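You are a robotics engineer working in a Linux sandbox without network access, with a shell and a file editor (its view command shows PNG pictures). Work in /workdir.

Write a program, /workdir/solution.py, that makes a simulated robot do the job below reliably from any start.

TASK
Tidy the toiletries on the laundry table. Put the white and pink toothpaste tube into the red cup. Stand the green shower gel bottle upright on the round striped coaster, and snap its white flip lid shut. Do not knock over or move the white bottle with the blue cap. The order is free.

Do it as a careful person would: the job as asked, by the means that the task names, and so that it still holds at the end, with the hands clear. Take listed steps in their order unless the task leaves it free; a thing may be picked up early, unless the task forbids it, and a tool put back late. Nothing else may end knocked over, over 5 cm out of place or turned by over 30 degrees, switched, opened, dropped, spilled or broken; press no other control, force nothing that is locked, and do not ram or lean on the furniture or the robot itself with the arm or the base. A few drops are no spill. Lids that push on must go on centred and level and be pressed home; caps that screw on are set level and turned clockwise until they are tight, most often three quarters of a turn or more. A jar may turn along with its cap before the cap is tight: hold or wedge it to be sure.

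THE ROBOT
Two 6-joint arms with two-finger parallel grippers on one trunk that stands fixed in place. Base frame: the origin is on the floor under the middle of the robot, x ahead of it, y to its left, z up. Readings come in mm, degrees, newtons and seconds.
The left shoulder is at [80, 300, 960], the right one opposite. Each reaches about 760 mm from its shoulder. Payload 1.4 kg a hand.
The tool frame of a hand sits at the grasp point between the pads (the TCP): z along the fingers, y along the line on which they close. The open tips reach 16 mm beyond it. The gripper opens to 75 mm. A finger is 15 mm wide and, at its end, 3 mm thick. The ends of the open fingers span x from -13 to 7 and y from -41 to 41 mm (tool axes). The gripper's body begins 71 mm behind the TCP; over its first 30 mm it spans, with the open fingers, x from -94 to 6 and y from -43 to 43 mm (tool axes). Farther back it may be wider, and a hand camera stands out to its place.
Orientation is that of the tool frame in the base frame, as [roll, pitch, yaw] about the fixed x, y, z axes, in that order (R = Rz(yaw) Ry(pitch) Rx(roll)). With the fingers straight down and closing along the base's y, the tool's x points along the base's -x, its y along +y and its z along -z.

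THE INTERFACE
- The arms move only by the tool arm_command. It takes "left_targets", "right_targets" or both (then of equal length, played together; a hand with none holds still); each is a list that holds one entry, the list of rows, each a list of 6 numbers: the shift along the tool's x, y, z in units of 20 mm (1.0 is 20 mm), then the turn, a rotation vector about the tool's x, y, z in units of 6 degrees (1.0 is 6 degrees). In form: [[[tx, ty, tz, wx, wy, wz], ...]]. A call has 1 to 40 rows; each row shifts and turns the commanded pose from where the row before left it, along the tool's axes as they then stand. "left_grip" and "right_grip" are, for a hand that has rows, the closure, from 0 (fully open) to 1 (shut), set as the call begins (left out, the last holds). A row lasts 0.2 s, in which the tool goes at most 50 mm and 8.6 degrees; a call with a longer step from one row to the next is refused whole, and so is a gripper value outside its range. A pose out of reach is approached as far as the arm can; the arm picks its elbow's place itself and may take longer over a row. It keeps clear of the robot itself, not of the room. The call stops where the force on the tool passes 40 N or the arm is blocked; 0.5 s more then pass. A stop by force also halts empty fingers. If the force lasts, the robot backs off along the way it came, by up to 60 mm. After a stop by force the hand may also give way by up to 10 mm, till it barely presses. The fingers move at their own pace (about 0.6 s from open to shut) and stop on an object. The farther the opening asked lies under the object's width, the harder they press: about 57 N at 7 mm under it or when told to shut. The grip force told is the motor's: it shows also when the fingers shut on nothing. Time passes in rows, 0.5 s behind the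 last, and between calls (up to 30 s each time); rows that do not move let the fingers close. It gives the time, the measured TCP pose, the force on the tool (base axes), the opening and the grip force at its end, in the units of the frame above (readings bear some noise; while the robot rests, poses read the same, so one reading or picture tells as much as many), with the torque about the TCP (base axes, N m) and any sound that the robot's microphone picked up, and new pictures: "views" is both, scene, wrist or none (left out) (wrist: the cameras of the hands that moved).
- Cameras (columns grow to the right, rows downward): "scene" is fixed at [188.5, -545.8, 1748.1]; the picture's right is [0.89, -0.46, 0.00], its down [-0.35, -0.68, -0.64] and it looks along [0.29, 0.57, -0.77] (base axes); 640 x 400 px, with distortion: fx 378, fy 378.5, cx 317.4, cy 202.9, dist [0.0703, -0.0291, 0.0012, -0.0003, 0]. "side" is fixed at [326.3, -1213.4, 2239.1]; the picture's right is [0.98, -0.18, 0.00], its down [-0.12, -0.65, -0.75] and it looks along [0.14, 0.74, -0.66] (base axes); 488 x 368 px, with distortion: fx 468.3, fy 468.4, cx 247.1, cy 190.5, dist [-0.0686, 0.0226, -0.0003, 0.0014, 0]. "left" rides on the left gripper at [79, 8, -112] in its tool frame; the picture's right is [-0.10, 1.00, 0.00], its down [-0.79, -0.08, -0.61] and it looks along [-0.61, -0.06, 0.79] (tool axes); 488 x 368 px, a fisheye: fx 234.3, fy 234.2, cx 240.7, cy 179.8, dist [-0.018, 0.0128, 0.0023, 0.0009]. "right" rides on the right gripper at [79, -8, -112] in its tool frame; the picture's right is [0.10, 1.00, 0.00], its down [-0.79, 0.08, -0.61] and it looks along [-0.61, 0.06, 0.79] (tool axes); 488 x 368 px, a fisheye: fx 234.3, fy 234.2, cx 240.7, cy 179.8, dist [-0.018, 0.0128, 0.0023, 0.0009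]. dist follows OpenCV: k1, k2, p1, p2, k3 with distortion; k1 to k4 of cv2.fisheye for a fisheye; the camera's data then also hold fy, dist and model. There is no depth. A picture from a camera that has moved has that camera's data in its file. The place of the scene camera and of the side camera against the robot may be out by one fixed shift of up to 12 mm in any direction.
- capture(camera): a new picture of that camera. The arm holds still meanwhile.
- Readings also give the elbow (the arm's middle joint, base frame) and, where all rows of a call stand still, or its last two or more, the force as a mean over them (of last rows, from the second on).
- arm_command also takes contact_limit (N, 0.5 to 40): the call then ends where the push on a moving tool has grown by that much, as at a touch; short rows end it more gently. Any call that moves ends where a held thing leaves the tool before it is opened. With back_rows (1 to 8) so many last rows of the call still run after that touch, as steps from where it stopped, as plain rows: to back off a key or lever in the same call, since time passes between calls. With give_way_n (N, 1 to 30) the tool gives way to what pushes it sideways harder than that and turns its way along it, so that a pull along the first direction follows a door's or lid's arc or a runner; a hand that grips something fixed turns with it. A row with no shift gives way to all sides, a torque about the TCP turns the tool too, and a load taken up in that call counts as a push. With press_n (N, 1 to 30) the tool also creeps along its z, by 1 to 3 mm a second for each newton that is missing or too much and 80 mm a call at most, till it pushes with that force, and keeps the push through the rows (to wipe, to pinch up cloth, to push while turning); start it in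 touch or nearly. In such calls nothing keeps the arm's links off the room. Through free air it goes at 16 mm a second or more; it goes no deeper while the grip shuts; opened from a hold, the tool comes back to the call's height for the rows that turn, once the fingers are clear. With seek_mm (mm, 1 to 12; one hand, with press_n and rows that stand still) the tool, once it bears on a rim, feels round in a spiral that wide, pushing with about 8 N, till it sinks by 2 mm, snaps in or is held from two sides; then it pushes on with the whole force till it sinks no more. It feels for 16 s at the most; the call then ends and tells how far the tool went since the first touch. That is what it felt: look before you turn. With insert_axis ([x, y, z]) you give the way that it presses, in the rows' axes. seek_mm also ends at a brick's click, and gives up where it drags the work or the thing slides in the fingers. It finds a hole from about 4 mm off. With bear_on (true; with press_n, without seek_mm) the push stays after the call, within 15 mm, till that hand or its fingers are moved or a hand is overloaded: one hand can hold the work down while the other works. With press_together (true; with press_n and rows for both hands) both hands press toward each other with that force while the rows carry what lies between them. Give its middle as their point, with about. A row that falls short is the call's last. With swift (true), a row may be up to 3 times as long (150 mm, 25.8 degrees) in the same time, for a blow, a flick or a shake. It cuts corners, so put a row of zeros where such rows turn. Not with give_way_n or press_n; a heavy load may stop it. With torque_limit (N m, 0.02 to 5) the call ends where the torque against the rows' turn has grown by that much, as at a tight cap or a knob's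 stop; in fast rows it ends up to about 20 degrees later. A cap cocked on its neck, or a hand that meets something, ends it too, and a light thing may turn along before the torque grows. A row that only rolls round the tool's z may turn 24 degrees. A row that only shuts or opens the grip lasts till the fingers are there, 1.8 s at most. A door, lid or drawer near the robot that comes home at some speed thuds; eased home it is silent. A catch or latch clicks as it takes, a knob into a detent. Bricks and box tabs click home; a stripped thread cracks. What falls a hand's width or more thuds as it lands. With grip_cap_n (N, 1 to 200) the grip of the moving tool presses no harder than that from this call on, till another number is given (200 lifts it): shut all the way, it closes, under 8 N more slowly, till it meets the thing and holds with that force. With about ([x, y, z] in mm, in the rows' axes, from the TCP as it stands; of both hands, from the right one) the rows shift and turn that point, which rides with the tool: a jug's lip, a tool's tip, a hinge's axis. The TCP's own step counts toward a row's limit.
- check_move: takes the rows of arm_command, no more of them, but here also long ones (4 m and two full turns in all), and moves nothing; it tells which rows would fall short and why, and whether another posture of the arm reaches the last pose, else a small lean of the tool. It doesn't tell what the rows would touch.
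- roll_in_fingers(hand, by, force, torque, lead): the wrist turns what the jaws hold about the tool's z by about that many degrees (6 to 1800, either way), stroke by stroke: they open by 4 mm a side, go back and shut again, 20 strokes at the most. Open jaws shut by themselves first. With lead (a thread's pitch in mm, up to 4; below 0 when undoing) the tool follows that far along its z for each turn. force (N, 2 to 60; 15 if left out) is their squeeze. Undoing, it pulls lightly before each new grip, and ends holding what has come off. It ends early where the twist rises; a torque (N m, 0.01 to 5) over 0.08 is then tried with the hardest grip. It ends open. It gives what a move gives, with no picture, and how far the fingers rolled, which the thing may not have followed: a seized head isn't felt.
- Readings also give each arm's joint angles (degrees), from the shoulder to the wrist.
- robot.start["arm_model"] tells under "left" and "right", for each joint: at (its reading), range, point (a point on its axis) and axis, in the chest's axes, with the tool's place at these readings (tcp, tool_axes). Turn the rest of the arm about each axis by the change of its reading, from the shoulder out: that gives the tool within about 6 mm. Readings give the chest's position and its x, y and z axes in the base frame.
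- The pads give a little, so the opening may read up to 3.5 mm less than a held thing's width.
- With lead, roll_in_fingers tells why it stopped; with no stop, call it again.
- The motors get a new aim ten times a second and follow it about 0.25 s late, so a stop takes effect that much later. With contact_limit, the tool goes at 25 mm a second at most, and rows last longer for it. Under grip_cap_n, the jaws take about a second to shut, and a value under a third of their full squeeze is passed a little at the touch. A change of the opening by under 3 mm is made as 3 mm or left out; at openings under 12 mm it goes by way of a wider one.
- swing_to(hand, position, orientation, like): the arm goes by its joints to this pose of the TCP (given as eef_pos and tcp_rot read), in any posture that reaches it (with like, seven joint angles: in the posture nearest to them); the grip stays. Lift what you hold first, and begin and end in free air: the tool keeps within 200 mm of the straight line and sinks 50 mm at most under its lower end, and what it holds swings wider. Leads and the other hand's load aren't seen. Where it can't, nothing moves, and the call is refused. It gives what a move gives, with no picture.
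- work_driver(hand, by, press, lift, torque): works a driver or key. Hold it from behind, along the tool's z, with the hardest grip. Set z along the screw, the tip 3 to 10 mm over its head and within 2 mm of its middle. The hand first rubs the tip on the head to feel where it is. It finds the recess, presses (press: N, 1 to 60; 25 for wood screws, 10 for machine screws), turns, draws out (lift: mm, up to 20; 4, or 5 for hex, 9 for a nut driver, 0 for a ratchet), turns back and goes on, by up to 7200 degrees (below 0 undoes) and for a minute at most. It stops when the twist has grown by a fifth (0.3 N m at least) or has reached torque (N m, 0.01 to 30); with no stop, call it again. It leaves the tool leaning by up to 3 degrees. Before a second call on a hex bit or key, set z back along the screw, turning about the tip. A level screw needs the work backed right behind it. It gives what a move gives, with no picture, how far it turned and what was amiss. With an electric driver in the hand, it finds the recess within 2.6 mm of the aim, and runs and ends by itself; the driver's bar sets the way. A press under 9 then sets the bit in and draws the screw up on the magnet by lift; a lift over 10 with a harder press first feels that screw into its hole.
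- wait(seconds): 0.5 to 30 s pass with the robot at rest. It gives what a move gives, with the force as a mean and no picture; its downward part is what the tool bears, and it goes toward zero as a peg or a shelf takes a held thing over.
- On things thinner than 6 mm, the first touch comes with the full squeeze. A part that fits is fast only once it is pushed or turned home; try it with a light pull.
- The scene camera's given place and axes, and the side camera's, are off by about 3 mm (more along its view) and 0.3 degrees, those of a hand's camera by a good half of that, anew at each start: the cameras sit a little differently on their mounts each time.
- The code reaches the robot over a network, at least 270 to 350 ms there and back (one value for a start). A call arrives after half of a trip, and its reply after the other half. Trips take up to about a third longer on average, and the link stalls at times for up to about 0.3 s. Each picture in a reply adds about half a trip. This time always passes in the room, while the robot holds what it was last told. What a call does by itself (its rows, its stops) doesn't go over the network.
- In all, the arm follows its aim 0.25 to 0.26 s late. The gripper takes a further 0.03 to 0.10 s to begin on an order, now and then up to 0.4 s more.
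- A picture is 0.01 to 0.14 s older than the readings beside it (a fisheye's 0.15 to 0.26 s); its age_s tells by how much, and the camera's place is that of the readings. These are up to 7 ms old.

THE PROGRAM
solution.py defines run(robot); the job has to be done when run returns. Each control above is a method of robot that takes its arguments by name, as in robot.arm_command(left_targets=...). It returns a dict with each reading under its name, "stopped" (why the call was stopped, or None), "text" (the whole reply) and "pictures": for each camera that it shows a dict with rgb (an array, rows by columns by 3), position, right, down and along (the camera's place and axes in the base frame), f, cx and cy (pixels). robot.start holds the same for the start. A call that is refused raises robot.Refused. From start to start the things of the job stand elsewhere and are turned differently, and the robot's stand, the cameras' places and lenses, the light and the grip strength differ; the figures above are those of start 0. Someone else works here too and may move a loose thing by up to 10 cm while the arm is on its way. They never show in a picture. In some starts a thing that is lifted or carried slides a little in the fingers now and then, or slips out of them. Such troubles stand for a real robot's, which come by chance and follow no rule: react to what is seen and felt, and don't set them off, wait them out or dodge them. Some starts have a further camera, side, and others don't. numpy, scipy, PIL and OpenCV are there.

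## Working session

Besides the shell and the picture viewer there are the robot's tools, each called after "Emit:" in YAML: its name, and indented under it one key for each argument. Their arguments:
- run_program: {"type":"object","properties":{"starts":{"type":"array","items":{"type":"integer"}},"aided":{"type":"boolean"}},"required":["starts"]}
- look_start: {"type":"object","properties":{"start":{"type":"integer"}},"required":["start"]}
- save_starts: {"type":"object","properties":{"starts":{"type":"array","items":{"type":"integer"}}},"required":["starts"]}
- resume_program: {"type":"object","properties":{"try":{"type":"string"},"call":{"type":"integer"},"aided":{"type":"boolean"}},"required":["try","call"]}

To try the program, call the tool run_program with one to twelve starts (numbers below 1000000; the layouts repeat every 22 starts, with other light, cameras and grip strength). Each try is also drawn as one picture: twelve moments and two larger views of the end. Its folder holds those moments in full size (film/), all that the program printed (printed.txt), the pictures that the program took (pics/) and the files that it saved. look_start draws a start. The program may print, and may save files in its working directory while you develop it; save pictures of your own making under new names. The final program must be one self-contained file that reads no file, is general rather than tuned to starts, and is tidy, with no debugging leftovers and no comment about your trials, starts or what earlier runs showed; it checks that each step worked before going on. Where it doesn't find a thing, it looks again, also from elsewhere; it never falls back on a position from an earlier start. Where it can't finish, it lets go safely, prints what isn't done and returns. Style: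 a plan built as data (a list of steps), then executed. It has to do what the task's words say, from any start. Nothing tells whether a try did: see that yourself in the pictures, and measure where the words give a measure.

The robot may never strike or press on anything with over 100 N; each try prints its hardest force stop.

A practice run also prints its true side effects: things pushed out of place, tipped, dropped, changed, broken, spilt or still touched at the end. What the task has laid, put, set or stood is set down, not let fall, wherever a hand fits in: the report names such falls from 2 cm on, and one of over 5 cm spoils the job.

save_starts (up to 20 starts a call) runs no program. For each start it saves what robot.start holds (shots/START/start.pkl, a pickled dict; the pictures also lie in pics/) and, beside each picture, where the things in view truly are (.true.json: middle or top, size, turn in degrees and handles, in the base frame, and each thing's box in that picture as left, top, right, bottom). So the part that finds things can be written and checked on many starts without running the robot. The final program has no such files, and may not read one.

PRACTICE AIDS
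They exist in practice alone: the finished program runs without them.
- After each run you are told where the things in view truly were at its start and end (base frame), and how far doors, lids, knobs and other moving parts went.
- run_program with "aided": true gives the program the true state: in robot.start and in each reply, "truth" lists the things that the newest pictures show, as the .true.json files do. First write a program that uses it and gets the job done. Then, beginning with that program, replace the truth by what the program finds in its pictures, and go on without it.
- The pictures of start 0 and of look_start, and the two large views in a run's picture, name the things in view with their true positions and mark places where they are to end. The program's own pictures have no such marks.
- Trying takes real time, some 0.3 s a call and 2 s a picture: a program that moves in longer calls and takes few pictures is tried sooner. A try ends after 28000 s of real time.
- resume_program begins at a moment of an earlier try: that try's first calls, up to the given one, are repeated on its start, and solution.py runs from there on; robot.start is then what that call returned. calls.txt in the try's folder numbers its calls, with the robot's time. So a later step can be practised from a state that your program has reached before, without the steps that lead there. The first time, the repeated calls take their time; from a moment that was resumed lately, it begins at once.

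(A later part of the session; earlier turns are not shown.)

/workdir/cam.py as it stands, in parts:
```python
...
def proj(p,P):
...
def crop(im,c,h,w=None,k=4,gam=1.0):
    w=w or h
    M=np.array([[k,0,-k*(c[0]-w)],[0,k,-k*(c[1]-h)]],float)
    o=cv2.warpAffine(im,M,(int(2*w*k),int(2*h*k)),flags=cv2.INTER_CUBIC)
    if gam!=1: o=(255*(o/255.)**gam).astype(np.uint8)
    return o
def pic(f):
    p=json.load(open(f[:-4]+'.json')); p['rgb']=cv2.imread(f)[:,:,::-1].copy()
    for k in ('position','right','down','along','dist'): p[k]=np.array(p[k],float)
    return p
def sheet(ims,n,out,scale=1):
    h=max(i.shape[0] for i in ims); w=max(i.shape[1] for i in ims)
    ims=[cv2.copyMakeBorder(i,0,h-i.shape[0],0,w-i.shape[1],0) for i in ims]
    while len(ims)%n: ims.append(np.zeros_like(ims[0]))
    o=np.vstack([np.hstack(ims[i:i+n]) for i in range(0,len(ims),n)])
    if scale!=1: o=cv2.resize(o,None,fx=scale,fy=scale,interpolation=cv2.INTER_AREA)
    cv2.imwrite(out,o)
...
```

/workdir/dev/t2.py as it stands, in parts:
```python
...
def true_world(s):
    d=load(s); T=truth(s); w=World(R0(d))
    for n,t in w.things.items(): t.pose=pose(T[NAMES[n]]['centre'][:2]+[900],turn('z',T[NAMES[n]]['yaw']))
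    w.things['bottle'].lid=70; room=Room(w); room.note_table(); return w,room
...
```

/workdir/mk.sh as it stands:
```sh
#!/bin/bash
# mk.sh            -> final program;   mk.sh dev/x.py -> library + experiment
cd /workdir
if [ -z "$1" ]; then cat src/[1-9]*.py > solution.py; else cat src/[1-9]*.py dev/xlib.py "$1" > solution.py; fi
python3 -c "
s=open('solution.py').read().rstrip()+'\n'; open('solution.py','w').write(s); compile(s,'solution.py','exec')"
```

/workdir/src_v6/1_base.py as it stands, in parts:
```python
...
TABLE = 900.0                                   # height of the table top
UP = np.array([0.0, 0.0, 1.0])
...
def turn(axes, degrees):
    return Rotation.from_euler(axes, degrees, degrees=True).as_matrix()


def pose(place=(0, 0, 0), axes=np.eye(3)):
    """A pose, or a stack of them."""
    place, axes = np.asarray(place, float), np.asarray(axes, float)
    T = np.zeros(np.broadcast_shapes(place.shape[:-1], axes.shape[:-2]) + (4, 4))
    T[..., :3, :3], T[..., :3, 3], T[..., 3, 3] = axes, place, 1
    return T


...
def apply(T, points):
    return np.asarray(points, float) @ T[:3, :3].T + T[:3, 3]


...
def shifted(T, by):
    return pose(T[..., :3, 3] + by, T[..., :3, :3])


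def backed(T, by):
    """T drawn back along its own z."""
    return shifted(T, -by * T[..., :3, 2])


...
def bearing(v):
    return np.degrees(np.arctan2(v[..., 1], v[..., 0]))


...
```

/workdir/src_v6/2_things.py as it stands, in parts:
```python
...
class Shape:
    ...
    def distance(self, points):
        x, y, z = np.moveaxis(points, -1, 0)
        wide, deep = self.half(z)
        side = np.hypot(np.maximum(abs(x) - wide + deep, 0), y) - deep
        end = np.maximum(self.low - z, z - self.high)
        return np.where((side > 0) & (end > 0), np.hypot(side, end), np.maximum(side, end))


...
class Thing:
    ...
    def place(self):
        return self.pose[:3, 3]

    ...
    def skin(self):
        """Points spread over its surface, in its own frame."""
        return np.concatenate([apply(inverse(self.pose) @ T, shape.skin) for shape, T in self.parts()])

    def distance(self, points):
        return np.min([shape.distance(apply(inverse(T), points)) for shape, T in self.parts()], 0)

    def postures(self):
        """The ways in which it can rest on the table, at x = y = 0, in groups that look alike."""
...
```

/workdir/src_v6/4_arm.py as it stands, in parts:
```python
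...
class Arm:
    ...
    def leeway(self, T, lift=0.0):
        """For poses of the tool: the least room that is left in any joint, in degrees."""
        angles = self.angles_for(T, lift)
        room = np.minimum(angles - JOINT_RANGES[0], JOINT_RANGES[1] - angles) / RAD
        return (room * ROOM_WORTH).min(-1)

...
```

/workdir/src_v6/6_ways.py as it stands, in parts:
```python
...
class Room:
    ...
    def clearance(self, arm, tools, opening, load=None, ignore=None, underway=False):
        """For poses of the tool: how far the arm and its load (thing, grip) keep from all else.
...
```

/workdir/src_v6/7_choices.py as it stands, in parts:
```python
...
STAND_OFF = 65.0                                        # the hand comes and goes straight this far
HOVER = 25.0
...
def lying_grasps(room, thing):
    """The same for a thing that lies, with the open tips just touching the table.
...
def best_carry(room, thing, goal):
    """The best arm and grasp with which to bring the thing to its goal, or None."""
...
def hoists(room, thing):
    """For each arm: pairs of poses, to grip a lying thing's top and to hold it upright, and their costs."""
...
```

```bash
cd /workdir && cat kb.sh sh.sh dev/noside.py dev/log.py dev/resume.py dev/x_rigid.py dev/knock_only.py; cat dev/t2.py | head -60; ./kb.sh "NOSIDE=()" dev/noside.py; tail -5 solution.py
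```

```text
#!/bin/bash
# kb.sh "python settings" harness.py... : logging build with harnesses
cd /workdir; s=$1; shift; (cat dev/log.py; echo "$s"; cat "$@" /dev/null) > /tmp/k.py && ./mk.sh /tmp/k.py
#!/bin/bash
# sh.sh START [RUN]: compact log (held thing only)
d=$(ls -d /workdir/runs/${2}*_start$1 | tail -1)
python3 - $d <<'P'
import sys,re
last=None
for l in open(sys.argv[1]+'/log.txt'):
    l=l.rstrip()
    if ' settle ' in l and 'stopped' not in l or ' let_go n0' in l: continue
    if l.startswith('LOOK'):
        p=l.split(' | '); keep=[q for q in p[1:6] if q[:3] in('bot','tub') and not re.search(r'^\w+ (-?[0-4] ){3}l[0-2]/[0-2]$',q) or re.search(r'[!]|LOST|@',q) or max([abs(int(x)) for x in re.findall(r' (-?\d+)',q)[:3]]+[0])>6]
        print(p[0].split(' #')[0].replace('LOOK','L'),*keep,sep=' | ')
    else:
        l=re.sub(r' t\d+| n\d+| e \[[^\]]*\] [\d.]+| Fz \S+| lid \S+|; the commanded.*|stopped in row \d+ \(\w+ hand\)','',l); print(re.sub(r' +',' ',l)[:130])
P

# ---- development: hide the side camera in some starts
import os
_run2=run
def run(robot):
    if os.getcwd().split('start')[-1] in map(str,NOSIDE):
        start=dict(robot.start); start['pictures']={k:v for k,v in start['pictures'].items() if k!='side'}
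        class R:
            def __getattr__(s,n): return getattr(robot,n)
        r=R(); r.start=start; print('no side camera'); _run2(r)
    else: _run2(robot)
    raise SystemError('end of experiment')

# ---- development logging (not part of the final program)
import pickle, copy, sys, time
_log=open('log.txt','w',buffering=1)
def L(*a): print(*a,file=_log)
_looks=[]
class _Spy:
    def __init__(s,r): s.r=r; s.start=r.start; s.n=0; s.truth=tr(r.start); s.pics={}; s.t=0
    def capture(s,**k):
        o=s.r.capture(**k); s.n+=1; s.truth.update(tr(o)); s.fresh.update(tr(o)); s.pics[k['camera']]=s.n; return o
    def arm_command(s,**k):
        o=s.r.arm_command(**k); s.n+=1; s.t=o['t']; return o
    def __getattr__(s,n): return getattr(s.r,n)
def snapshot(w):
    d=dict(doubt=w.doubt.copy(),cams={c.name:c.pose.copy() for c in w.cameras})
    d['things']={n:{k:copy.deepcopy(v) for k,v in vars(t).items() if k!='kind'} for n,t in w.things.items()}
    d['arms']={n:{k:(v.name if isinstance(v,Thing) else copy.deepcopy(v)) for k,v in vars(a).items() if k not in('robot','reply')} for n,a in w.arms.items()}
    return d
def errs(w,T):
    o=''
    for n,t in w.things.items():
        if t.pose is None: o+=' | %s LOST'%n[:3]; continue
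        o+=' | %s%s'%(n[:3],['?','','!'][t.seen])
        if NAMES[n] in T:
            q=T[NAMES[n]]; e=apply(t.pose,{'bottle':87.5,'tube':82.3,'cup':44.7,'coaster':4,'cleaner':103}[n]*UP)-q['centre']
            o+=' %.0f %.0f %.0f'%tuple(e+0.01)
            if n in('bottle','tube'): o+=' l%.0f/%s'%(t.lean,q['tilt'])
        else: o+=' @%.0f %.0f %.0f l%.0f'%(*t.place,t.lean)
    return o+' | lid %s/%s'%(w.things['bottle'].lid,T.get('shower gel bottle flip lid',{}).get('now'))
_look=World.look
def look(w,*arms,**k):
    r=w.robot; r.pics={}; r.fresh={}; before=snapshot(w); t0=time.process_time()
    out=_look(w,*arms,**k)
    _looks.append(dict(before=before,arms=[a.side for a in arms],pics=r.pics,truth=r.fresh)); pickle.dump(_looks,open('looks.pkl','wb'))
    L('LOOK%d #%d %s %.1fs'%(len(_looks)-1,r.n,''.join(a.side[0] for a in arms),time.process_time()-t0)+errs(w,r.fresh))
    return out
World.look=look
_send=Arm.send
def send(a,way,**k):
    st=_send(a,way,**k); e=difference(a.pose,way[-1]) if len(way) else np.zeros(6)
    L('   %s#%d t%.0f %s n%d'%(a.side[0],a.robot.n,a.robot.t,sys._getframe(2 if sys._getframe(1).f_code.co_name=='move' else 1).f_code.co_name,len(way)),a.pose[:3,3].round().astype(int),'e',e[:3].round(),'%.1f'%(np.linalg.norm(e[3:])/RAD),'lift %.0f'%a.lift,'Fz',a.reply[a.side+'_wrist_force'][2],'op',a.opening,a.reply[a.side+'_grasp_force'],state(a.reply,'BT' if a.held is None else a.held.name[0].upper()) if a.held or 'lid' in sys._getframe(1).f_code.co_name else '',brief(a.reply))
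    return st
Arm.send=send
_play=Arm.play
_plays=[]
def play(a,aims,*p,**k):
    c0,r0=a.command,a.reading
    st=_play(a,aims,*p,**k)
    _plays.append(dict(side=a.side,n=a.robot.n,c0=c0,r0=r0,aims=np.array(aims),c=a.command,r=a.reading,st=st,held=a.held and a.held.name,lift=a.lift,op=a.opening,F=a.reply[a.side+'_wrist_force'],q=a.reply.get(a.side+'_joint angles')))
    pickle.dump(_plays,open('plays.pkl','wb'))
    return st
Arm.play=play
_run=run
def run(robot): _run(_Spy(robot))

# ---- development: carry on from the snapshot before look LOOK of run RUN (resume at the call before its first capture)
def resumed(robot):
    import json
    from PIL import Image
    L0=pickle.load(open('/workdir/runs/%s/looks.pkl'%RUN,'rb')); b=L0[LOOK]['before']
    class R:
        start=pickle.load(open('/workdir/shots/%s/start.pkl'%RUN.split('start')[1],'rb'))
        def __getattr__(s,n): return getattr(robot,n)
    w=Worker(_Spy(R())); W=w.world; W.doubt=b['doubt'].copy()
    for c in W.cameras: c.pose=b['cams'][c.name].copy()
    for n,t in W.things.items(): vars(t).update(copy.deepcopy(L0[2]['before']['things'][n]))
    w.room.note_table()
    for n,t in W.things.items(): vars(t).update(copy.deepcopy(b['things'][n]))
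    for n,a in W.arms.items(): a.take(robot.start); vars(a).update(copy.deepcopy(b['arms'][n])); a.held=a.held and W.things[a.held]
    W.look(*[W.arms[a] for a in L0[LOOK]['arms']])
    return w

# ---- development: lying tube, firm grip
def run(robot):
    w=resumed(robot); t=w.tube
    for i,(goal,grips) in enumerate([(laid_handy,(25,))]+[(in_cup,(80,25))]*3):
        t.kind['lying_grips']=grips
        try:
            if t.pose is None: w.find()
            w.carry(t,goal,*([w.cup] if goal is in_cup else []))
        except Trouble as e: print('trouble',e); w.recover()
        print(i,t.pose is not None and (t.place.round(),round(t.lean),t.seen),state(w.arms[1].reply,'T'))
        if t.pose is not None and w.tube_in_cup(): break
    raise SystemError('end of experiment')

# ---- development: tip each thing out of the hand once
_set_down=Worker.set_down; _knocked=set()
def set_down(w,arm,goals,target):
    t=arm.held
    if t.name not in _knocked and t.name in KNOCK:
        _knocked.add(t.name); rng=np.random.default_rng(SEED+int(abs(tr(w.world.robot.start)['toothpaste tube']['centre'][0]))+len(t.name))
        for k in range(300):
            a=rng.uniform(0,360); f=rng.uniform(0,0.5); d=turn('z',a)[:,0]
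            T=shifted(arm.pose,f*(target[0].place-t.place)*[1,1,0]+5*UP); foot=(T@arm.grip)[:3,3]
            R=pose(foot)@pose(axes=Rotation.from_rotvec(np.cross(UP,d)*30*RAD).as_matrix())@pose(-foot); T2=R@T
            line=np.r_[foot[:2],TABLE+20]+np.outer([0,60,120,190],d)
            if min(np.hypot(*(line[2]-b)[:2]) for b in BASES.values())>600 and k<200: continue
            if arm.leeway(T2)>3 and line[:,0].min()>w.room.low[0]-25 and min(o.distance(line).min() for o in w.world.known if o is not t)>(35 if k<150 else 10) and w.room.clearance(arm,T2[None],75,ignore=t)[0]>10 and w.room.furniture(line).min()>30: break
        L('KNOCK',t.name,'toward %.0f'%a,'f %.2f'%f,k)
        w.travel(arm,T); arm.move([T2],stride=10); arm.fingers(75); arm.move([backed(T2,60)]); arm.fingers(75); arm.fingers(0)
        w.look(arm)
    return _set_down(w,arm,goals,target)
Worker.set_down=set_down
# offline: plans from true places for saved starts
import sys,time; sys.path[:0]=['/workdir']
from cam import *
import glob as G
for f in sorted(G.glob('/workdir/src/[1-9]*.py')): exec(compile(open(f).read(),f,'exec'))
np.set_printoptions(precision=1,suppress=True,linewidth=200)
NAMES={'bottle':'shower gel bottle','tube':'toothpaste tube','cup':'glazed cup','coaster':'beaded coaster','cleaner':'cream cleaner'}
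class R0:
    def __init__(s,d): s.start=d
def hd(arm,T): 
    z=T[:3,2]; return '%s h%4.0f d%3.0f'%(arm.side[0],(bearing(z)-bearing(T[:3,3]-arm.base)+180)%360-180,-np.degrees(np.arcsin(z[2])))
def true_world(s):
    d=load(s); T=truth(s); w=World(R0(d))
    for n,t in w.things.items(): t.pose=pose(T[NAMES[n]]['centre'][:2]+[900],turn('z',T[NAMES[n]]['yaw']))
    w.things['bottle'].lid=70; room=Room(w); room.note_table(); return w,room
if __name__=='__main__':
  for s in range(int(sys.argv[1]),int(sys.argv[2])):
    w,room=true_world(s); t0=time.process_time(); o='%2d'%s
    for a in w.arms.values():
        g=pose(a.base+[200,0,170],pointing(0,50))
        try: o+=' park%d'%len(room.way(a,g,75))
        except Trouble as e: o+=' NOPARK'
        a.reading=g
    B=w.things['bottle']; p=cheapest(presses(room,B)); assert cheapest(folds(room,B))
    if p: T=p[1]; o+=' | lid '+hd(p[0],T)+' %2.0fN'%(MOST_WIND_UP/abs(levers(p[0].side,T,FINGERTIP)/STIFFNESS).max())
    else: o+=' | NOPUSH'
    B.lid=0
    for t,goal in ((B,on_coaster),(w.things['tube'],in_cup)):
        c=best_carry(room,t,goal)
        if not c: o+=' | %s NONE'%t.name; continue
        a=c.arm; grip=inverse(c.grasp)@t.pose; r=best_release(room,a,t,grip,goal(room,a,t),c.grasp); home=a.reading
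        o+=' | %s c%3.0f %s -> %s'%(t.name[:3],c.cost,hd(a,c.grasp),hd(a,r.final))
        try:
            n=len(room.way(a,backed(c.grasp,STAND_OFF),75)); a.reading=shifted(c.grasp,HOVER*UP); a.held,a.grip=t,grip
            way=room.way(a,r.entry,20); o+=' way %d,%d up%3.0f'%(n,len(way),max(T[2,3] for T in way)-c.grasp[2,3])
        except Trouble as e: o+=' NOWAY'
        a.held=None; a.reading=home; t.pose=r.final@grip; o+=' lean%2.0f lw%2.0f'%(t.lean,min(a.leeway(r.final),a.leeway(r.entry)))
    print(o,'%.1fs'%(time.process_time()-t0))
        class R:
            def __getattr__(s,n): return getattr(robot,n)
        r=R(); r.start=start; print('no side camera'); _run2(r)
    else: _run2(robot)
    raise SystemError('end of experiment')
```

Emit:
run_program:
  starts: [221]
  aided: true

```text
start 221: the program crashed; ended at 241 s after 161 calls; force stops 0; side effects: none; picture: runs/038_start221/film.png
truly, at the start (base frame, mm): toothpaste tube middle [674.0, -72.0, 982.0], turned 103.0 degrees; glazed cup middle [613.0, 58.0, 945.0], turned -27.0 degrees; shower gel bottle middle [473.0, 77.0, 988.0], turned 48.0 degrees; beaded coaster middle [554.0, 329.0, 904.0], turned 37.0 degrees; shower gel bottle flip lid middle [461.0, 88.0, 1097.0], turned to 70.0 degrees (shut 0.0, open 150.0); cream cleaner middle [813.0, 218.0, 1003.0], turned -25.0 degrees; laundry table right drawer middle [566.0, -423.0, 798.0], slid to 0.0 (shut 0.0, open 270.0); laundry table left drawer middle [566.0, 82.0, 798.0], slid to 0.0 (shut 0.0, open 270.0)
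truly, at the end (base frame, mm): toothpaste tube middle [615.0, 63.0, 987.0], turned 43.0 degrees; glazed cup middle [613.0, 58.0, 945.0], turned -27.0 degrees; shower gel bottle middle [552.0, 329.0, 996.0], turned 123.0 degrees; beaded coaster middle [554.0, 329.0, 904.0], turned 37.0 degrees; shower gel bottle flip lid middle [552.0, 330.0, 1088.0], turned to -0.0 degrees (shut 0.0, open 150.0); cream cleaner middle [813.0, 218.0, 1003.0], turned -25.0 degrees; fuse box main breaker middle [364.0, 400.0, 1381.0], turned to 28.0 degrees (shut -28.0, open 28.0); fuse box lights breaker middle [390.0, 405.0, 1379.0], turned to 28.0 degrees (shut -28.0, open 28.0); fuse box sockets breaker middle [408.0, 405.0, 1379.0], turned to 28.0 degrees (shut -28.0, open 28.0); fuse box cover middle [480.0, 384.0, 1357.0], turned to -0.0 degrees (shut 0.0, open 100.0); fuse box oven breaker middle [570.0, 405.0, 1379.0], turned to 28.0 degrees (shut -28.0, open 28.0)
truly, parts that move: shower gel bottle flip lid turns from 0 (shut) to 150 (open) degrees: 70 at the start, -0 to 70 on the way, -0 at the end; laundry table right drawer slides from 0 (shut) to 270 (open) mm: 0 at the start, 0 to 0 on the way, 0 at the end; laundry table left drawer slides from 0 (shut) to 270 (open) mm: 0 at the start, 0 to 0 on the way, 0 at the end; fuse box main breaker turns from -28 (shut) to 28 (open) degrees: 28 at the start, 28 to 28 on the way, 28 at the end; fuse box lights breaker turns from -28 (shut) to 28 (open) degrees: 28 at the start, 28 to 28 on the way, 28 at the end; fuse box sockets breaker turns from -28 (shut) to 28 (open) degrees: 28 at the start, 28 to 28 on the way, 28 at the end; fuse box cover turns from 0 (shut) to 100 (open) degrees: -0 at the start, -0 to -0 on the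 way, -0 at the end; fuse box oven breaker turns from -28 (shut) to 28 (open) degrees: 28 at the start, 28 to 28 on the way, 28 at the end
All done.
Traceback (most recent call last):
  File "solution.py", line 1706, in run
    raise SystemError('end of experiment')
SystemError: end of experiment
```

```bash
cd /workdir && ./mk.sh && ./sh.sh 221 038 | cut -c1-200 | sed -n '34,100p'; ls runs/037_start221/pics | sed -n '60,140p' | grep png | tr '\n' ' '; cat cam.py
```

```text
 l#72 set_down [ 563 330 1073] lift 3 op 37.0 41.1 B[554, 330, 1003] y123 tilt 0
 l#73 set_down [ 562 331 1064] lift 0 op 37.0 41.0 B[552, 329, 996] y123 tilt 0
 l#76 let_go [ 505 315 1095] lift 0 op 74.9 0.2
L11
 l#80 travel [ 254 249 1127] lift 0 op 74.9 0.0
 r#81 travel [ 548 -165 1048] lift 0 op 75.0 0.1
L12
 r#85 travel [ 653 -134 1023] lift 0 op 75.0 0.0
L13
 r#91 grasp [ 665 -94 1019] lift 0 op 75.0 0.0
 r#93 grasp [ 673 -72 1016] lift 0 op 75.0 0.1
 r#96 take_up [ 676 -73 1046] lift 0 op 9.9 24.0 T[673, -73, 983] y71 tilt 1 : the held thing left the tool
L14
 r#101 travel [ 673 -69 1046] lift 1 op 9.9 24.5 T[669, -73, 983] y68 tilt 0
L15
 r#108 set_down [ 671 -70 1053] lift 1 op 9.9 24.3 T[667, -73, 992] y67 tilt 0
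 r#109 set_down [ 672 -70 1043] lift 0 op 9.9 24.8 T[668, -72, 983] y67 tilt 0
 r#112 let_go [ 647 -131 1045] lift 0 op 49.9 0.0
L16
 r#116 travel [ 648 -135 1038] lift 0 op 74.9 0.0
L17
 r#122 grasp [ 659 -96 1031] lift 0 op 74.9 0.0
 r#124 grasp [ 669 -73 1028] lift 0 op 74.9 0.0
 r#128 take_up [ 671 -74 1047] lift 1 op 15.0 13.7 T[669, -73, 1004] y69 tilt 1
L18
 r#133 travel [ 631 -51 1115] lift 1 op 15.0 13.3 T[629, -50, 1074] y40 tilt 0
L19
 r#138 travel [ 612 59 1158] lift 1 op 14.1 8.8 T[612, 62, 1111] y43 tilt 4
L20 | tub 1 -1 -1 l3/4
 r#145 set_down [ 616 57 1040] lift 1 op 13.1 11.6 T[615, 61, 988] y42 tilt 3
 r#149 set_down [ 613 57 1038] lift 0 op 13.1 11.2 T[613, 60, 988] y42 tilt 3
 r#152 let_go [ 569 14 1050] lift 0 op 53.1 0.1
L21
 r#156 travel [ 257 -251 1124] lift 0 op 53.1 0.0
L22
067_side.png 068_left.png 072_scene.png 073_side.png 074_left.png 078_scene.png 079_side.png 080_left.png 090_scene.png 091_side.png 092_left.png 096_scene.png 097_side.png 098_right.png 100_scene.png 101_side.png 102_right.png 116_scene.png 117_side.png 118_right.png 123_scene.png 124_side.png 125_right.png 135_scene.png 136_side.png 137_right.png 139_scene.png 140_side.png 141_right.png 152_scene.png 153_side.png 154_right.png 158_scene.png 159_side.png 160_right.png 169_scene.png 170_side.png 171_right.png 173_scene.png 174_side.png 175_right.png import numpy as np, cv2, pickle, json, glob
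def load(s): return pickle.load(open(f'shots/{s}/start.pkl','rb'))
def truth(s):
    T={}
    for f in glob.glob(f'shots/{s}/pics/*.true.json'):
        for t in json.load(open(f))['things']: T[t['name']]=t
    return T
def proj(p,P):
    P=np.asarray(P,float); R=np.array([p['right'],p['down'],p['along']])
    c=(P-np.asarray(p['position']))@R.T
    k=p['dist']
    if p['model']=='fisheye':
        r=np.hypot(c[...,0],c[...,1])+1e-9; th=np.arctan2(r,c[...,2]); t2=th*th
        d=th*(1+t2*(k[0]+t2*(k[1]+t2*(k[2]+t2*k[3]))))/r
        x,y=c[...,0]*d,c[...,1]*d
    else:
        a,b=c[...,0]/c[...,2],c[...,1]/c[...,2]; r2=a*a+b*b; g=1+r2*(k[0]+r2*(k[1]+r2*k[4]))
        x=a*g+2*k[2]*a*b+k[3]*(r2+2*a*a); y=b*g+k[2]*(r2+2*b*b)+2*k[3]*a*b
    return np.stack([p['f']*x+p['cx'],p['fy']*y+p['cy']],-1)
def crop(im,c,h,w=None,k=4,gam=1.0):
    w=w or h
    M=np.array([[k,0,-k*(c[0]-w)],[0,k,-k*(c[1]-h)]],float)
    o=cv2.warpAffine(im,M,(int(2*w*k),int(2*h*k)),flags=cv2.INTER_CUBIC)
    if gam!=1: o=(255*(o/255.)**gam).astype(np.uint8)
    return o
def pic(f):
    p=json.load(open(f[:-4]+'.json')); p['rgb']=cv2.imread(f)[:,:,::-1].copy()
    for k in ('position','right','down','along','dist'): p[k]=np.array(p[k],float)
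    return p
def sheet(ims,n,out,scale=1):
    h=max(i.shape[0] for i in ims); w=max(i.shape[1] for i in ims)
    ims=[cv2.copyMakeBorder(i,0,h-i.shape[0],0,w-i.shape[1],0) for i in ims]
    while len(ims)%n: ims.append(np.zeros_like(ims[0]))
    o=np.vstack([np.hstack(ims[i:i+n]) for i in range(0,len(ims),n)])
    if scale!=1: o=cv2.resize(o,None,fx=scale,fy=scale,interpolation=cv2.INTER_AREA)
    cv2.imwrite(out,o)
def rectify(p,P,span,size=(300,560),up=(0,0,1.)):
    C=p['position']; d=np.asarray(P,float)-C; D=np.linalg.norm(d); d/=D
    r=np.cross(d,up); r/=np.linalg.norm(r); u=np.cross(r,d)
    k=span/size[1]
    x,y=np.meshgrid((np.arange(size[0])-size[0]/2)*k,(size[1]/2-np.arange(size[1]))*k)
    uv=proj(p,np.asarray(P)+x[...,None]*r+y[...,None]*u).astype(np.float32)
    return cv2.remap(p['rgb'][:,:,::-1],uv[...,0],uv[...,1],cv2.INTER_CUBIC)
def looks(d):
    L=pickle.load(open(d+'/looks.pkl','rb')); fs=[f for f in sorted(glob.glob(d+'/pics/*.png')) if not f.split('/')[-1].startswith('000')]
    for l in L: l['files']={c:fs.pop(0) for c in l['pics']}
    return L
def rundir(s,run=''): return sorted(glob.glob(f'/workdir/runs/{run}*_start{s}'))[-1]
```

```bash
cd /workdir && ls runs/037_start221/pics | grep "scene.png" | sed -n '14,26p' | tr '\n' ' '; python3 - <<'P'
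from cam import *
fs=sorted(glob.glob('runs/037_start221/pics/*_scene.png'))
fs=[f for f in fs if 116<=int(f.split('/')[-1][:3])<=182]
ims=[]
for f in fs:
    p=pic(f); im=crop(p['rgb'][:,:,::-1],proj(p,[650,0,980]),55,60,k=2.2); cv2.putText(im,f.split('/')[-1][:3],(5,20),0,0.7,(0,255,255),2); ims.append(im)
sheet(ims,5,'viz/f221.png'); print(len(ims))
P
```

```text
096_scene.png 100_scene.png 116_scene.png 123_scene.png 135_scene.png 139_scene.png 152_scene.png 158_scene.png 169_scene.png 173_scene.png 185_scene.png 191_scene.png 196_scene.png 8
```

View /workdir/viz/f221.png

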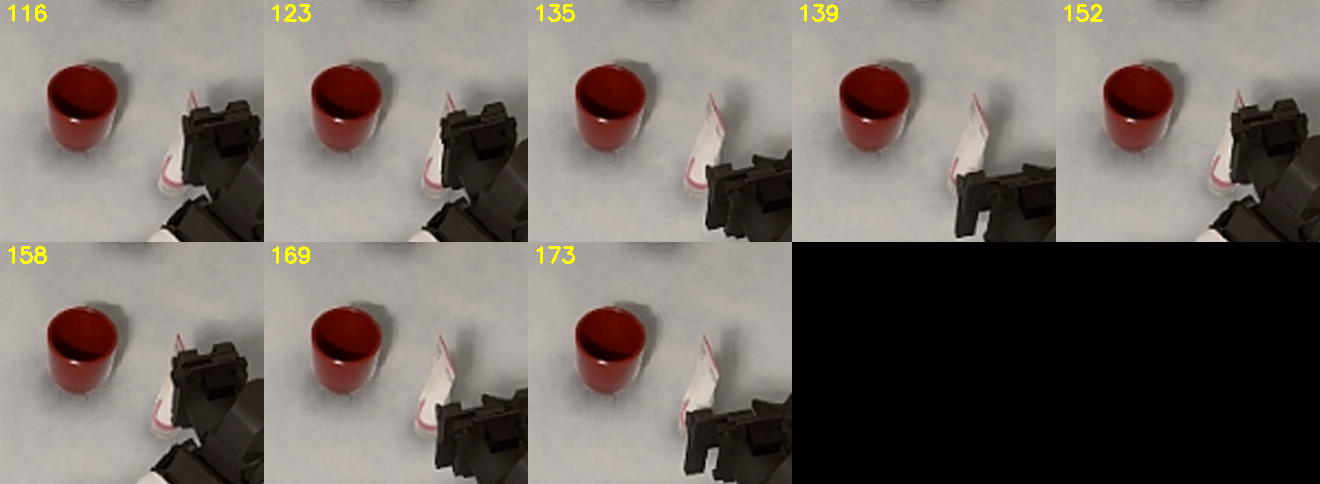

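```bash
cd /workdir && python3 - <<'P'
from cam import *
fs=sorted(glob.glob('runs/037_start221/pics/*.png'))
fs=[f for f in fs if 185<=int(f.split('/')[-1][:3])<=215]
ims=[]
for f in fs:
    p=pic(f); k={'scene':2.2,'side.':3.5}.get(f.split('/')[-1][4:9],1.0); im=crop(p['rgb'][:,:,::-1],proj(p,[650,20,960]),120/k,130/k,k=k); cv2.putText(im,f.split('/')[-1][:-4],(5,20),0,0.6,(0,255,255),2); ims.append(im)
sheet(ims,5,'viz/f221.png'); print(len(ims))
P
```

```text
20
```

View /workdir/viz/f221.png

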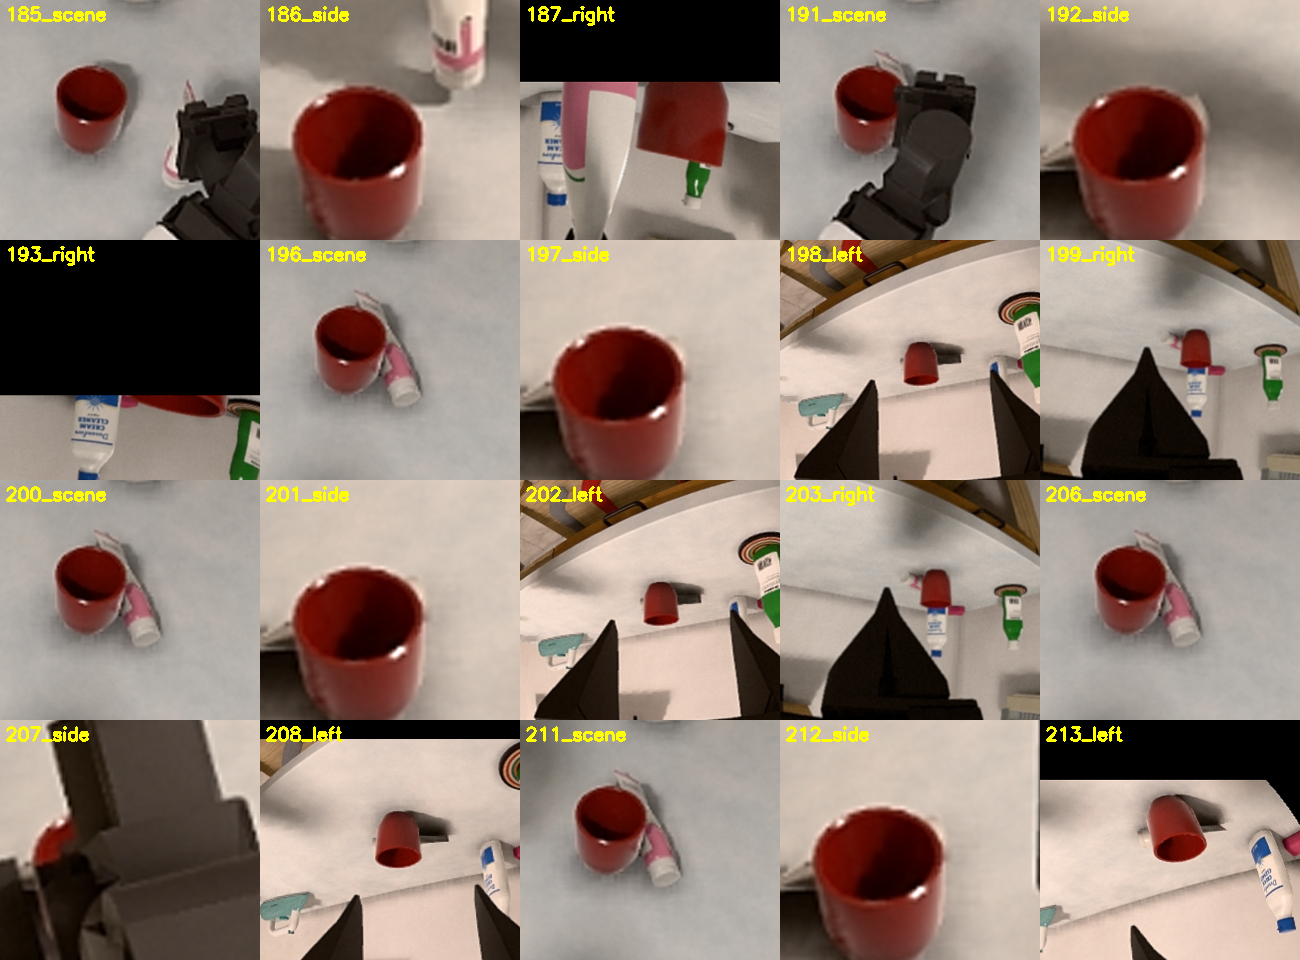

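```bash
cd /workdir && export OPENBLAS_NUM_THREADS=1 && nproc && cat dev/t9.py dev/t10.py | head -80; cat > dev/t17.py <<'P'
# why are lying tubes not graspable?
import sys; sys.path[:0]=['/workdir','/workdir/dev']
from t2 import *
from multiprocessing import Pool
def fallen(i,name='tube'):
    rng=np.random.default_rng(i); w,room=true_world(i%22); t=w.things[name]
    for a in w.arms.values(): a.reading=a.home
    B=w.things['bottle']; B.lid=0; target=w.things['cup' if name=='tube' else 'coaster']
    if name=='tube': B.pose=shifted(pose(w.things['coaster'].place,B.pose[:3,:3]),8*UP)
    p0=t.place.copy(); P=[T for g in list(t.postures())[1:] for T in g]
    for k in range(100):
        foot=p0+(target.place-p0)*rng.uniform(0,0.8)+rng.normal(0,15,3); foot[2]=0
        t.pose=shifted(P[rng.integers(len(P))],foot); t.pose=shifted(t.pose,t.pose[:3,2]*[20,20,0])
        sk=apply(t.pose,t.skin())
        if min(o.distance(sk).min() for o in w.known if o is not t)>2 and apply(t.pose,70*UP)[0]>room.low[0]-50: break
    if i==-1+221*0: pass
    return w,room,t
def case221():
    w,room=true_world(1); t=w.things['tube']; B=w.things['bottle']; B.lid=0
    for a in w.arms.values(): a.reading=a.home
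    B.pose=shifted(pose(w.things['coaster'].place,B.pose[:3,:3]),8*UP)
    T=pose([0,0,TABLE+19],turn('zxz',[0,96,165])); t.pose=shifted(T,(np.array([673,59,0])-apply(T,82*UP))*[1,1,0]); return w,room,t
def takeable(room,t):
    if t.name=='bottle': return min(c.min() for _,_,c in hoists(room,t))<np.inf
    return any(best_carry(room,t,g) for g in (in_cup,stood_handy,laid_handy))
def job(i):
    w,room,t=case221() if i<0 else fallen(i,sys.argv[2])
    if takeable(room,t): return None
    mid=apply(t.pose,55*UP); tools,c=lying_grasps(room,t); o=[]
    for a in w.arms.values():
        ways=np.array([tools,shifted(tools,HOVER*UP),backed(tools,STAND_OFF)]); lw=a.leeway(ways).min(0); k=lw>1.5
        o.append('%s r%d rel%d n%d'%(a.side[0],np.hypot(*(mid-a.base)[:2]),(bearing(t.pose[:3,2])-bearing(mid-a.base)+180)%360-180,k.sum())+(' gap75 %d gap50 %d'%tuple(room.clearance(a,ways[:,k],op,ignore=t).min(0).max() for op in (75,50)) if k.any() else ''))
    sk=apply(t.pose,t.skin()); near=min((round(x.distance(sk).min()),x.name) for x in w.known if x is not t)
    return i,mid[:2].round(),near,o
if __name__=='__main__':
    R=Pool(2).map(job,range(-1 if sys.argv[2]=='tube' else 0,int(sys.argv[1])),1)
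    for r in R:
        if r: print(*r)
    print(sum(r is not None for r in R),len(R))
P
time python3 dev/t17.py 132 tube; time python3 dev/t17.py 88 bottle
```

```text
2
# coverage of lying recovery
import sys; sys.path[:0]=['/workdir','/workdir/dev']
from t2 import *
from multiprocessing import Pool
name=sys.argv[1]
def job(i):
    rng=np.random.default_rng(i); w,room=true_world(i%22); t=w.things[name]; goal=on_coaster if name=='bottle' else in_cup
    for a in w.arms.values(): a.reading=a.home
    B=w.things['bottle']; B.lid=0; target=w.things['coaster' if name=='bottle' else 'cup']
    if name=='tube': B.pose=shifted(pose(w.things['coaster'].place,B.pose[:3,:3]),8*UP)
    p0=t.place.copy(); P=[T for g in list(t.postures())[1:] for T in g]
    for k in range(100):
        foot=p0+(target.place-p0)*rng.uniform(0,0.8)+rng.normal(0,15,3); foot[2]=0
        t.pose=shifted(P[rng.integers(len(P))],foot); t.pose=shifted(t.pose,t.pose[:3,2]*[20,20,0])
        sk=apply(t.pose,t.skin())
        if min(o.distance(sk).min() for o in w.known if o is not t)>2 and apply(t.pose,70*UP)[0]>room.low[0]-50: break
    mid=apply(t.pose,t.kind["lying_grips"][0]*UP); rel=bearing(t.pose[:3,2]); o=[]; t0=time.process_time()
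    r=min(np.hypot(*(mid-a.base)[:2]) for a in w.arms.values())
    try: a,(low,high)=cheapest(hoists(room,t))
    except Trouble: return i,mid[:2].round(),'r%d'%r,round(rel),['NONE']
    try: room.way(a,backed(low,STAND_OFF),75)
    except Trouble: o.append('!way')
    a.reading=high; t.pose=pose(high[:3,3]-t.kind["lying_grips"][0]*UP,turn('z',bearing(high[:3,1]))); a.held,a.grip=t,inverse(high)@t.pose
    for g in (goal,stood_handy):
        rr=best_release(room,a,t,a.grip,g(room,a,t),high)
        if rr: break
    if not rr: o.append('NOREL')
    else:
        try: room.way(a,rr.entry,40); o.append(g.__name__)
        except Trouble: o.append('!way2')
    return i,mid[:2].round(),'r%d'%r,round(rel),o,'%.1fs'%(time.process_time()-t0)
R=Pool(2).map(job,range(int(sys.argv[2])),1)
print(*[' '.join(map(str,r)) for r in R if 'NO' in str(r[4]) or '!' in str(r[4]) or 'v' in sys.argv],sep=' | ')
print(Counter(' '.join(r[4]) for r in R))
# map: from which lying poses can the tube be stood up rigidly
import sys; sys.path[:0]=['/workdir','/workdir/dev']
from t2 import *
from multiprocessing import Pool
def job(a):
    x,y=a; w,room=true_world(0); t=w.things['tube']
    for a in w.arms.values(): a.reading=a.home
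    w.things['bottle'].pose=pose([560,330,900]); w.things['coaster'].pose=pose([560,330,900]); w.things['cup'].pose=pose([650,100,900]); w.things['bottle'].lid=0
    room.low[:2]=[350,-320]; room.high[:2]=[880,330]
    o='%4d %4d r%3d b%4d: '%(x,y,np.hypot(x-60,y+300),bearing(np.array([x-60,y+300])))
    for yaw in range(0,360,30):
        T=pose((TABLE+19)*UP,turn('zxz',[0,96,yaw+90])); T=shifted(T,np.array([x,y,0])-apply(T,85*UP)*[1,1,0]); t.pose=T
        c=best_carry(room,t,stood_handy)
        o+=' %4s'%('%s%d'%(c.arm.side[0],c.cost) if c else '-')
    return o
print(' '*21,*['%4d'%y for y in range(0,360,30)],'(bearing foot->top)')
for o in Pool(2).imap(job,[(x,y) for y in (-300,-150,0) for x in (380,440,500,560,620)]): print(o)
-1 [666.  33.] (6, 'cup') ['l r662 rel98 n0', 'r r691 rel46 n9 gap75 -11 gap50 -9']
1 [735. -27.] (56, 'cup') ['l r749 rel15 n0', 'r r728 rel-32 n4 gap75 -9 gap50 -9']
13 [ 622. -278.] (31, 'cup') ['l r806 rel15 n0', 'r r562 rel-32 n154 gap75 3 gap50 15']
16 [ 690. -216.] (66, 'cup') ['l r814 rel-50 n0', 'r r636 rel-97 n1 gap75 -9 gap50 -9']
19 [ 768. -174.] (12, 'cup') ['l r852 rel43 n0', 'r r719 rel0 n19 gap75 -9 gap50 -9']
20 [ 742. -116.] (21, 'cup') ['l r798 rel21 n0', 'r r705 rel-25 n14 gap75 -9 gap50 -9']
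23 [691. -58.] (47, 'cup') ['l r725 rel-20 n11 gap75 -19 gap50 -13', 'r r676 rel-70 n1 gap75 -19 gap50 -13']
24 [ 676. -110.] (44, 'cup') ['l r739 rel143 n0', 'r r644 rel92 n0']
30 [763. -30.] (50, 'cup') ['l r776 rel15 n0', 'r r753 rel-30 n0']
40 [ 678. -343.] (101, 'cup') ['l r891 rel-43 n0', 'r r619 rel-86 n8 gap75 0 gap50 2']
42 [ 725. -136.] (5, 'cup') ['l r795 rel-36 n0', 'r r684 rel-83 n0']
46 [ 793. -175.] (21, 'cup') ['l r873 rel-17 n0', 'r r743 rel-59 n0']
52 [696. -30.] (14, 'cup') ['l r716 rel-42 n3 gap75 -37 gap50 -31', 'r r690 rel-92 n0']
56 [ 681. -112.] (29, 'cup') ['l r745 rel-56 n0', 'r r648 rel-106 n3 gap75 -9 gap50 -9']
63 [ 767. -238.] (80, 'cup') ['l r888 rel27 n0', 'r r709 rel-14 n17 gap75 -9 gap50 -9']
74 [ 682. -100.] (84, 'cup') ['l r739 rel-57 n0', 'r r653 rel-107 n3 gap75 -9 gap50 -9']
76 [ 739. -322.] (35, 'cup') ['l r920 rel-67 n0', 'r r678 rel-108 n0']
80 [696.  59.] (10, 'cup') ['l r679 rel10 n45 gap75 -6 gap50 -2', 'r r730 rel-39 n1 gap75 -9 gap50 -9']
84 [ 779. -242.] (44, 'cup') ['l r900 rel47 n0', 'r r720 rel5 n15 gap75 -9 gap50 -9']
89 [746. -34.] (93, 'cup') ['l r762 rel55 n0', 'r r735 rel8 n4 gap75 -9 gap50 -9']
98 [ 713. -311.] (40, 'cup') ['l r894 rel-66 n0', 'r r653 rel-109 n4 gap75 -9 gap50 -9']
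104 [660. -71.] (5, 'cup') ['l r705 rel161 n10 gap75 -13 gap50 -13', 'r r642 rel109 n6 gap75 -13 gap50 -8']
106 [ 748. -250.] (7, 'cup') ['l r881 rel-31 n0', 'r r690 rel-74 n0']
122 [ 725. -107.] (26, 'cup') ['l r779 rel-18 n0', 'r r692 rel-66 n1 gap75 -9 gap50 -9']
123 [ 654. -232.] (5, 'cup') ['l r797 rel71 n0', 'r r597 rel23 n109 gap75 3 gap50 4']
128 [ 744. -290.] (45, 'cup') ['l r902 rel-29 n0', 'r r683 rel-70 n1 gap75 -14 gap50 -9']
26 133
32 [638. -33.] (22, 'coaster') ['l r667 rel39 n0', 'r r637 rel-14 n0']
44 [515. -21.] (21, 'tube') ['l r556 rel-34 n13 gap75 -5 gap50 5', 'r r533 rel-101 n189 gap75 -2 gap50 0']
45 [531. 169.] (23, 'cup') ['l r489 rel-74 n104 gap75 4 gap50 12', 'r r665 rel-134 n88 gap75 0 gap50 6']
47 [600. 112.] (37, 'cup') ['l r571 rel-30 n7 gap75 -5 gap50 -5', 'r r678 rel-87 n0']
56 [611.  61.] (25, 'cup') ['l r600 rel-46 n5 gap75 -2 gap50 2', 'r r658 rel-103 n9 gap75 -2 gap50 2']
73 [536. -20.] (32, 'tube') ['l r573 rel-56 n11 gap75 1 gap50 2', 'r r552 rel-120 n240 gap75 5 gap50 6']
78 [625.  40.] (5, 'cup') ['l r621 rel-45 n1 gap75 -5 gap50 -5', 'r r659 rel-101 n1 gap75 -34 gap50 -34']
7 88
real	1m12.052s
user	2m20.592s
sys	0m1.092s

real	0m9.128s
user	0m16.216s
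sys	0m1.387s
```

```bash
cd /workdir; cat dev/replay.py; cat dev/t6.py; ls runs/037_start221/pics | grep png | sed -n '70,200p' | tr '\n' ' '
```

```text
# replay.py RUNDIR|START [look numbers]: re-runs looks from their snapshots with the present code
import sys,time; sys.path[:0]=['/workdir']
from cam import *
import glob as G, copy
for f in sorted(G.glob('/workdir/src/[1-9]*.py')): exec(compile(open(f).read(),f,'exec'))
exec(open('/workdir/dev/xlib.py').read())
src=open('/workdir/dev/log.py').read(); exec(src[src.index('def errs'):src.index('_look=World')])
class R0:
    def __init__(s,d): s.start=d
def restore(d,l,drop=()):
    st={'pictures':{c:pic(f'{d}/pics/000_{c}.png') for c in ('scene','side','left','right') if G.glob(f'{d}/pics/000_{c}.png') and (c!='side' or c in l['before']['cams'])}}
    for a in ('left','right'): st.update({a+'_eef_pos':[300,0,900],a+'_tcp_rot':[0,0,0],a+'_opening':75})
    w=World(R0(st)); b=l['before']; w.doubt=b['doubt'].copy()
    for c in w.cameras: c.pose=b['cams'][c.name].copy()
    for n,t in w.things.items(): vars(t).update(copy.deepcopy(b['things'][n]))
    for n,a in w.arms.items():
        vars(a).update(copy.deepcopy(b['arms'][n])); a.held=a.held and w.things[a.held]
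    w.cameras=[c for c in w.cameras if c.name not in drop]
    return w
def relook(d,l,drop=()):
    w=restore(d,l,drop); w.look(*[w.arms[a] for a in l['arms']],pictures={c:pic(f) for c,f in l['files'].items()}); return w
def overlay(w,out,k=2):
    ims=[]
    for v in w.views.values():
        im=cv2.resize(np.ascontiguousarray(v.lens['rgb'][:,:,::-1]),None,fx=k,fy=k,interpolation=cv2.INTER_CUBIC)
        for t in w.known:
            P,o,off,sure,ln,_=v.edges(t,w.known,3)
            if len(P):
                for (x,y),su,of in zip(v.pixels(P),sure,off): cv2.circle(im,(int((x+.5)*k),int((y+.5)*k)),1,(0,255,0) if su>.3 and abs(of)<1.5 else (0,0,255),-1)
        ims.append(im)
    if out: sheet(ims,2,out)
    return ims
if __name__=='__main__':
    d=sys.argv[1] if '/' in sys.argv[1] else rundir(sys.argv[1]); L=looks(d)
    for k in [int(a) for a in sys.argv[2:] if a.isdigit()] or range(len(L)):
        t0=time.process_time(); w=relook(d,L[k],['side'] if 'x' in sys.argv else ()); print(k,''.join(a[0] for a in L[k]['arms']),'%.1fs'%(time.process_time()-t0),errs(w,L[k]['truth']))
        if 'v' in sys.argv: overlay(w,'/workdir/viz/o.png',1.4)
        if 'm' in sys.argv:
            for t in w.known: print('    ',t.name,[(*(int(x) for x in v.match(t,w.known)),*(int(x) for x in v.colour_match(t,w.known))) for v in w.views.values()])
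# t6.py THING RUN:START:LOOK ... : crops round the thing, with and without overlay
import sys; sys.path[:0]=['/workdir','/workdir/dev']
from replay import *
name=sys.argv[1]; ims=[]
for a in sys.argv[2:]:
    r,s,k=a.split(':'); d=rundir(s,r); w=relook(d,looks(d)[int(k)]); t=w.things[name]
    if t.pose is None: print(a,'lost'); continue
    print(a,t.seen,[(*(int(x) for x in v.match(t,w.known)),*(int(x) for x in v.colour_match(t,w.known))) for v in w.views.values()])
    for v in list(w.views.values())[:3]:
        uv=v.pixels(apply(t.pose,t.skin())); uv=uv[uv[:,0]>-90]
        if not len(uv): ims.append(np.zeros((10,10,3),np.uint8)); continue
        c=(uv.min(0)+uv.max(0))/2; h=np.ptp(uv,axis=0).max()*0.65+5; k_=200/h
        im=crop(np.ascontiguousarray(v.lens['rgb'][:,:,::-1]),c,h,k=k_,gam=0.8)
        P,o,off,sure,ln,_=v.edges(t,w.known,3)
        if len(P):
            for (x,y),su,of,l in zip(v.pixels(P),sure,off,ln):
                if l>0.05: cv2.circle(im,(int((x-c[0]+h)*k_),int((y-c[1]+h)*k_)),1,(0,255,0) if su>.3 and abs(of)<1.5 else (0,0,255),-1)
        ims.append(im)
sheet(ims,3,'/workdir/viz/o.png')
175_right.png 185_scene.png 186_side.png 187_right.png 191_scene.png 192_side.png 193_right.png 196_scene.png 197_side.png 198_left.png 199_right.png 200_scene.png 201_side.png 202_left.png 203_right.png 206_scene.png 207_side.png 208_left.png 211_scene.png 212_side.png 213_left.png 216_scene.png 217_side.png 218_left.png 222_scene.png 223_side.png 224_right.png 226_scene.png 227_side.png 228_right.png 230_scene.png 231_side.png 232_right.png 234_scene.png 235_side.png 236_right.png 238_scene.png 239_side.png 240_left.png 241_right.png 242_scene.png 243_side.png 244_left.png 245_right.png 246_scene.png 247_side.png 248_left.png 249_right.png 250_scene.png 251_side.png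 252_left.png 253_right.png 254_scene.png 255_side.png 256_left.png 257_right.png 258_scene.png 259_side.png 260_left.png 261_right.png 262_scene.png 263_side.png 264_left.png 265_right.png 
```

Emit:
save_starts:
  starts: [221]

```text
shots/221: start.pkl, pics/000_scene.true.json, pics/000_right.true.json, pics/000_left.true.json, pics/000_side.true.json
```

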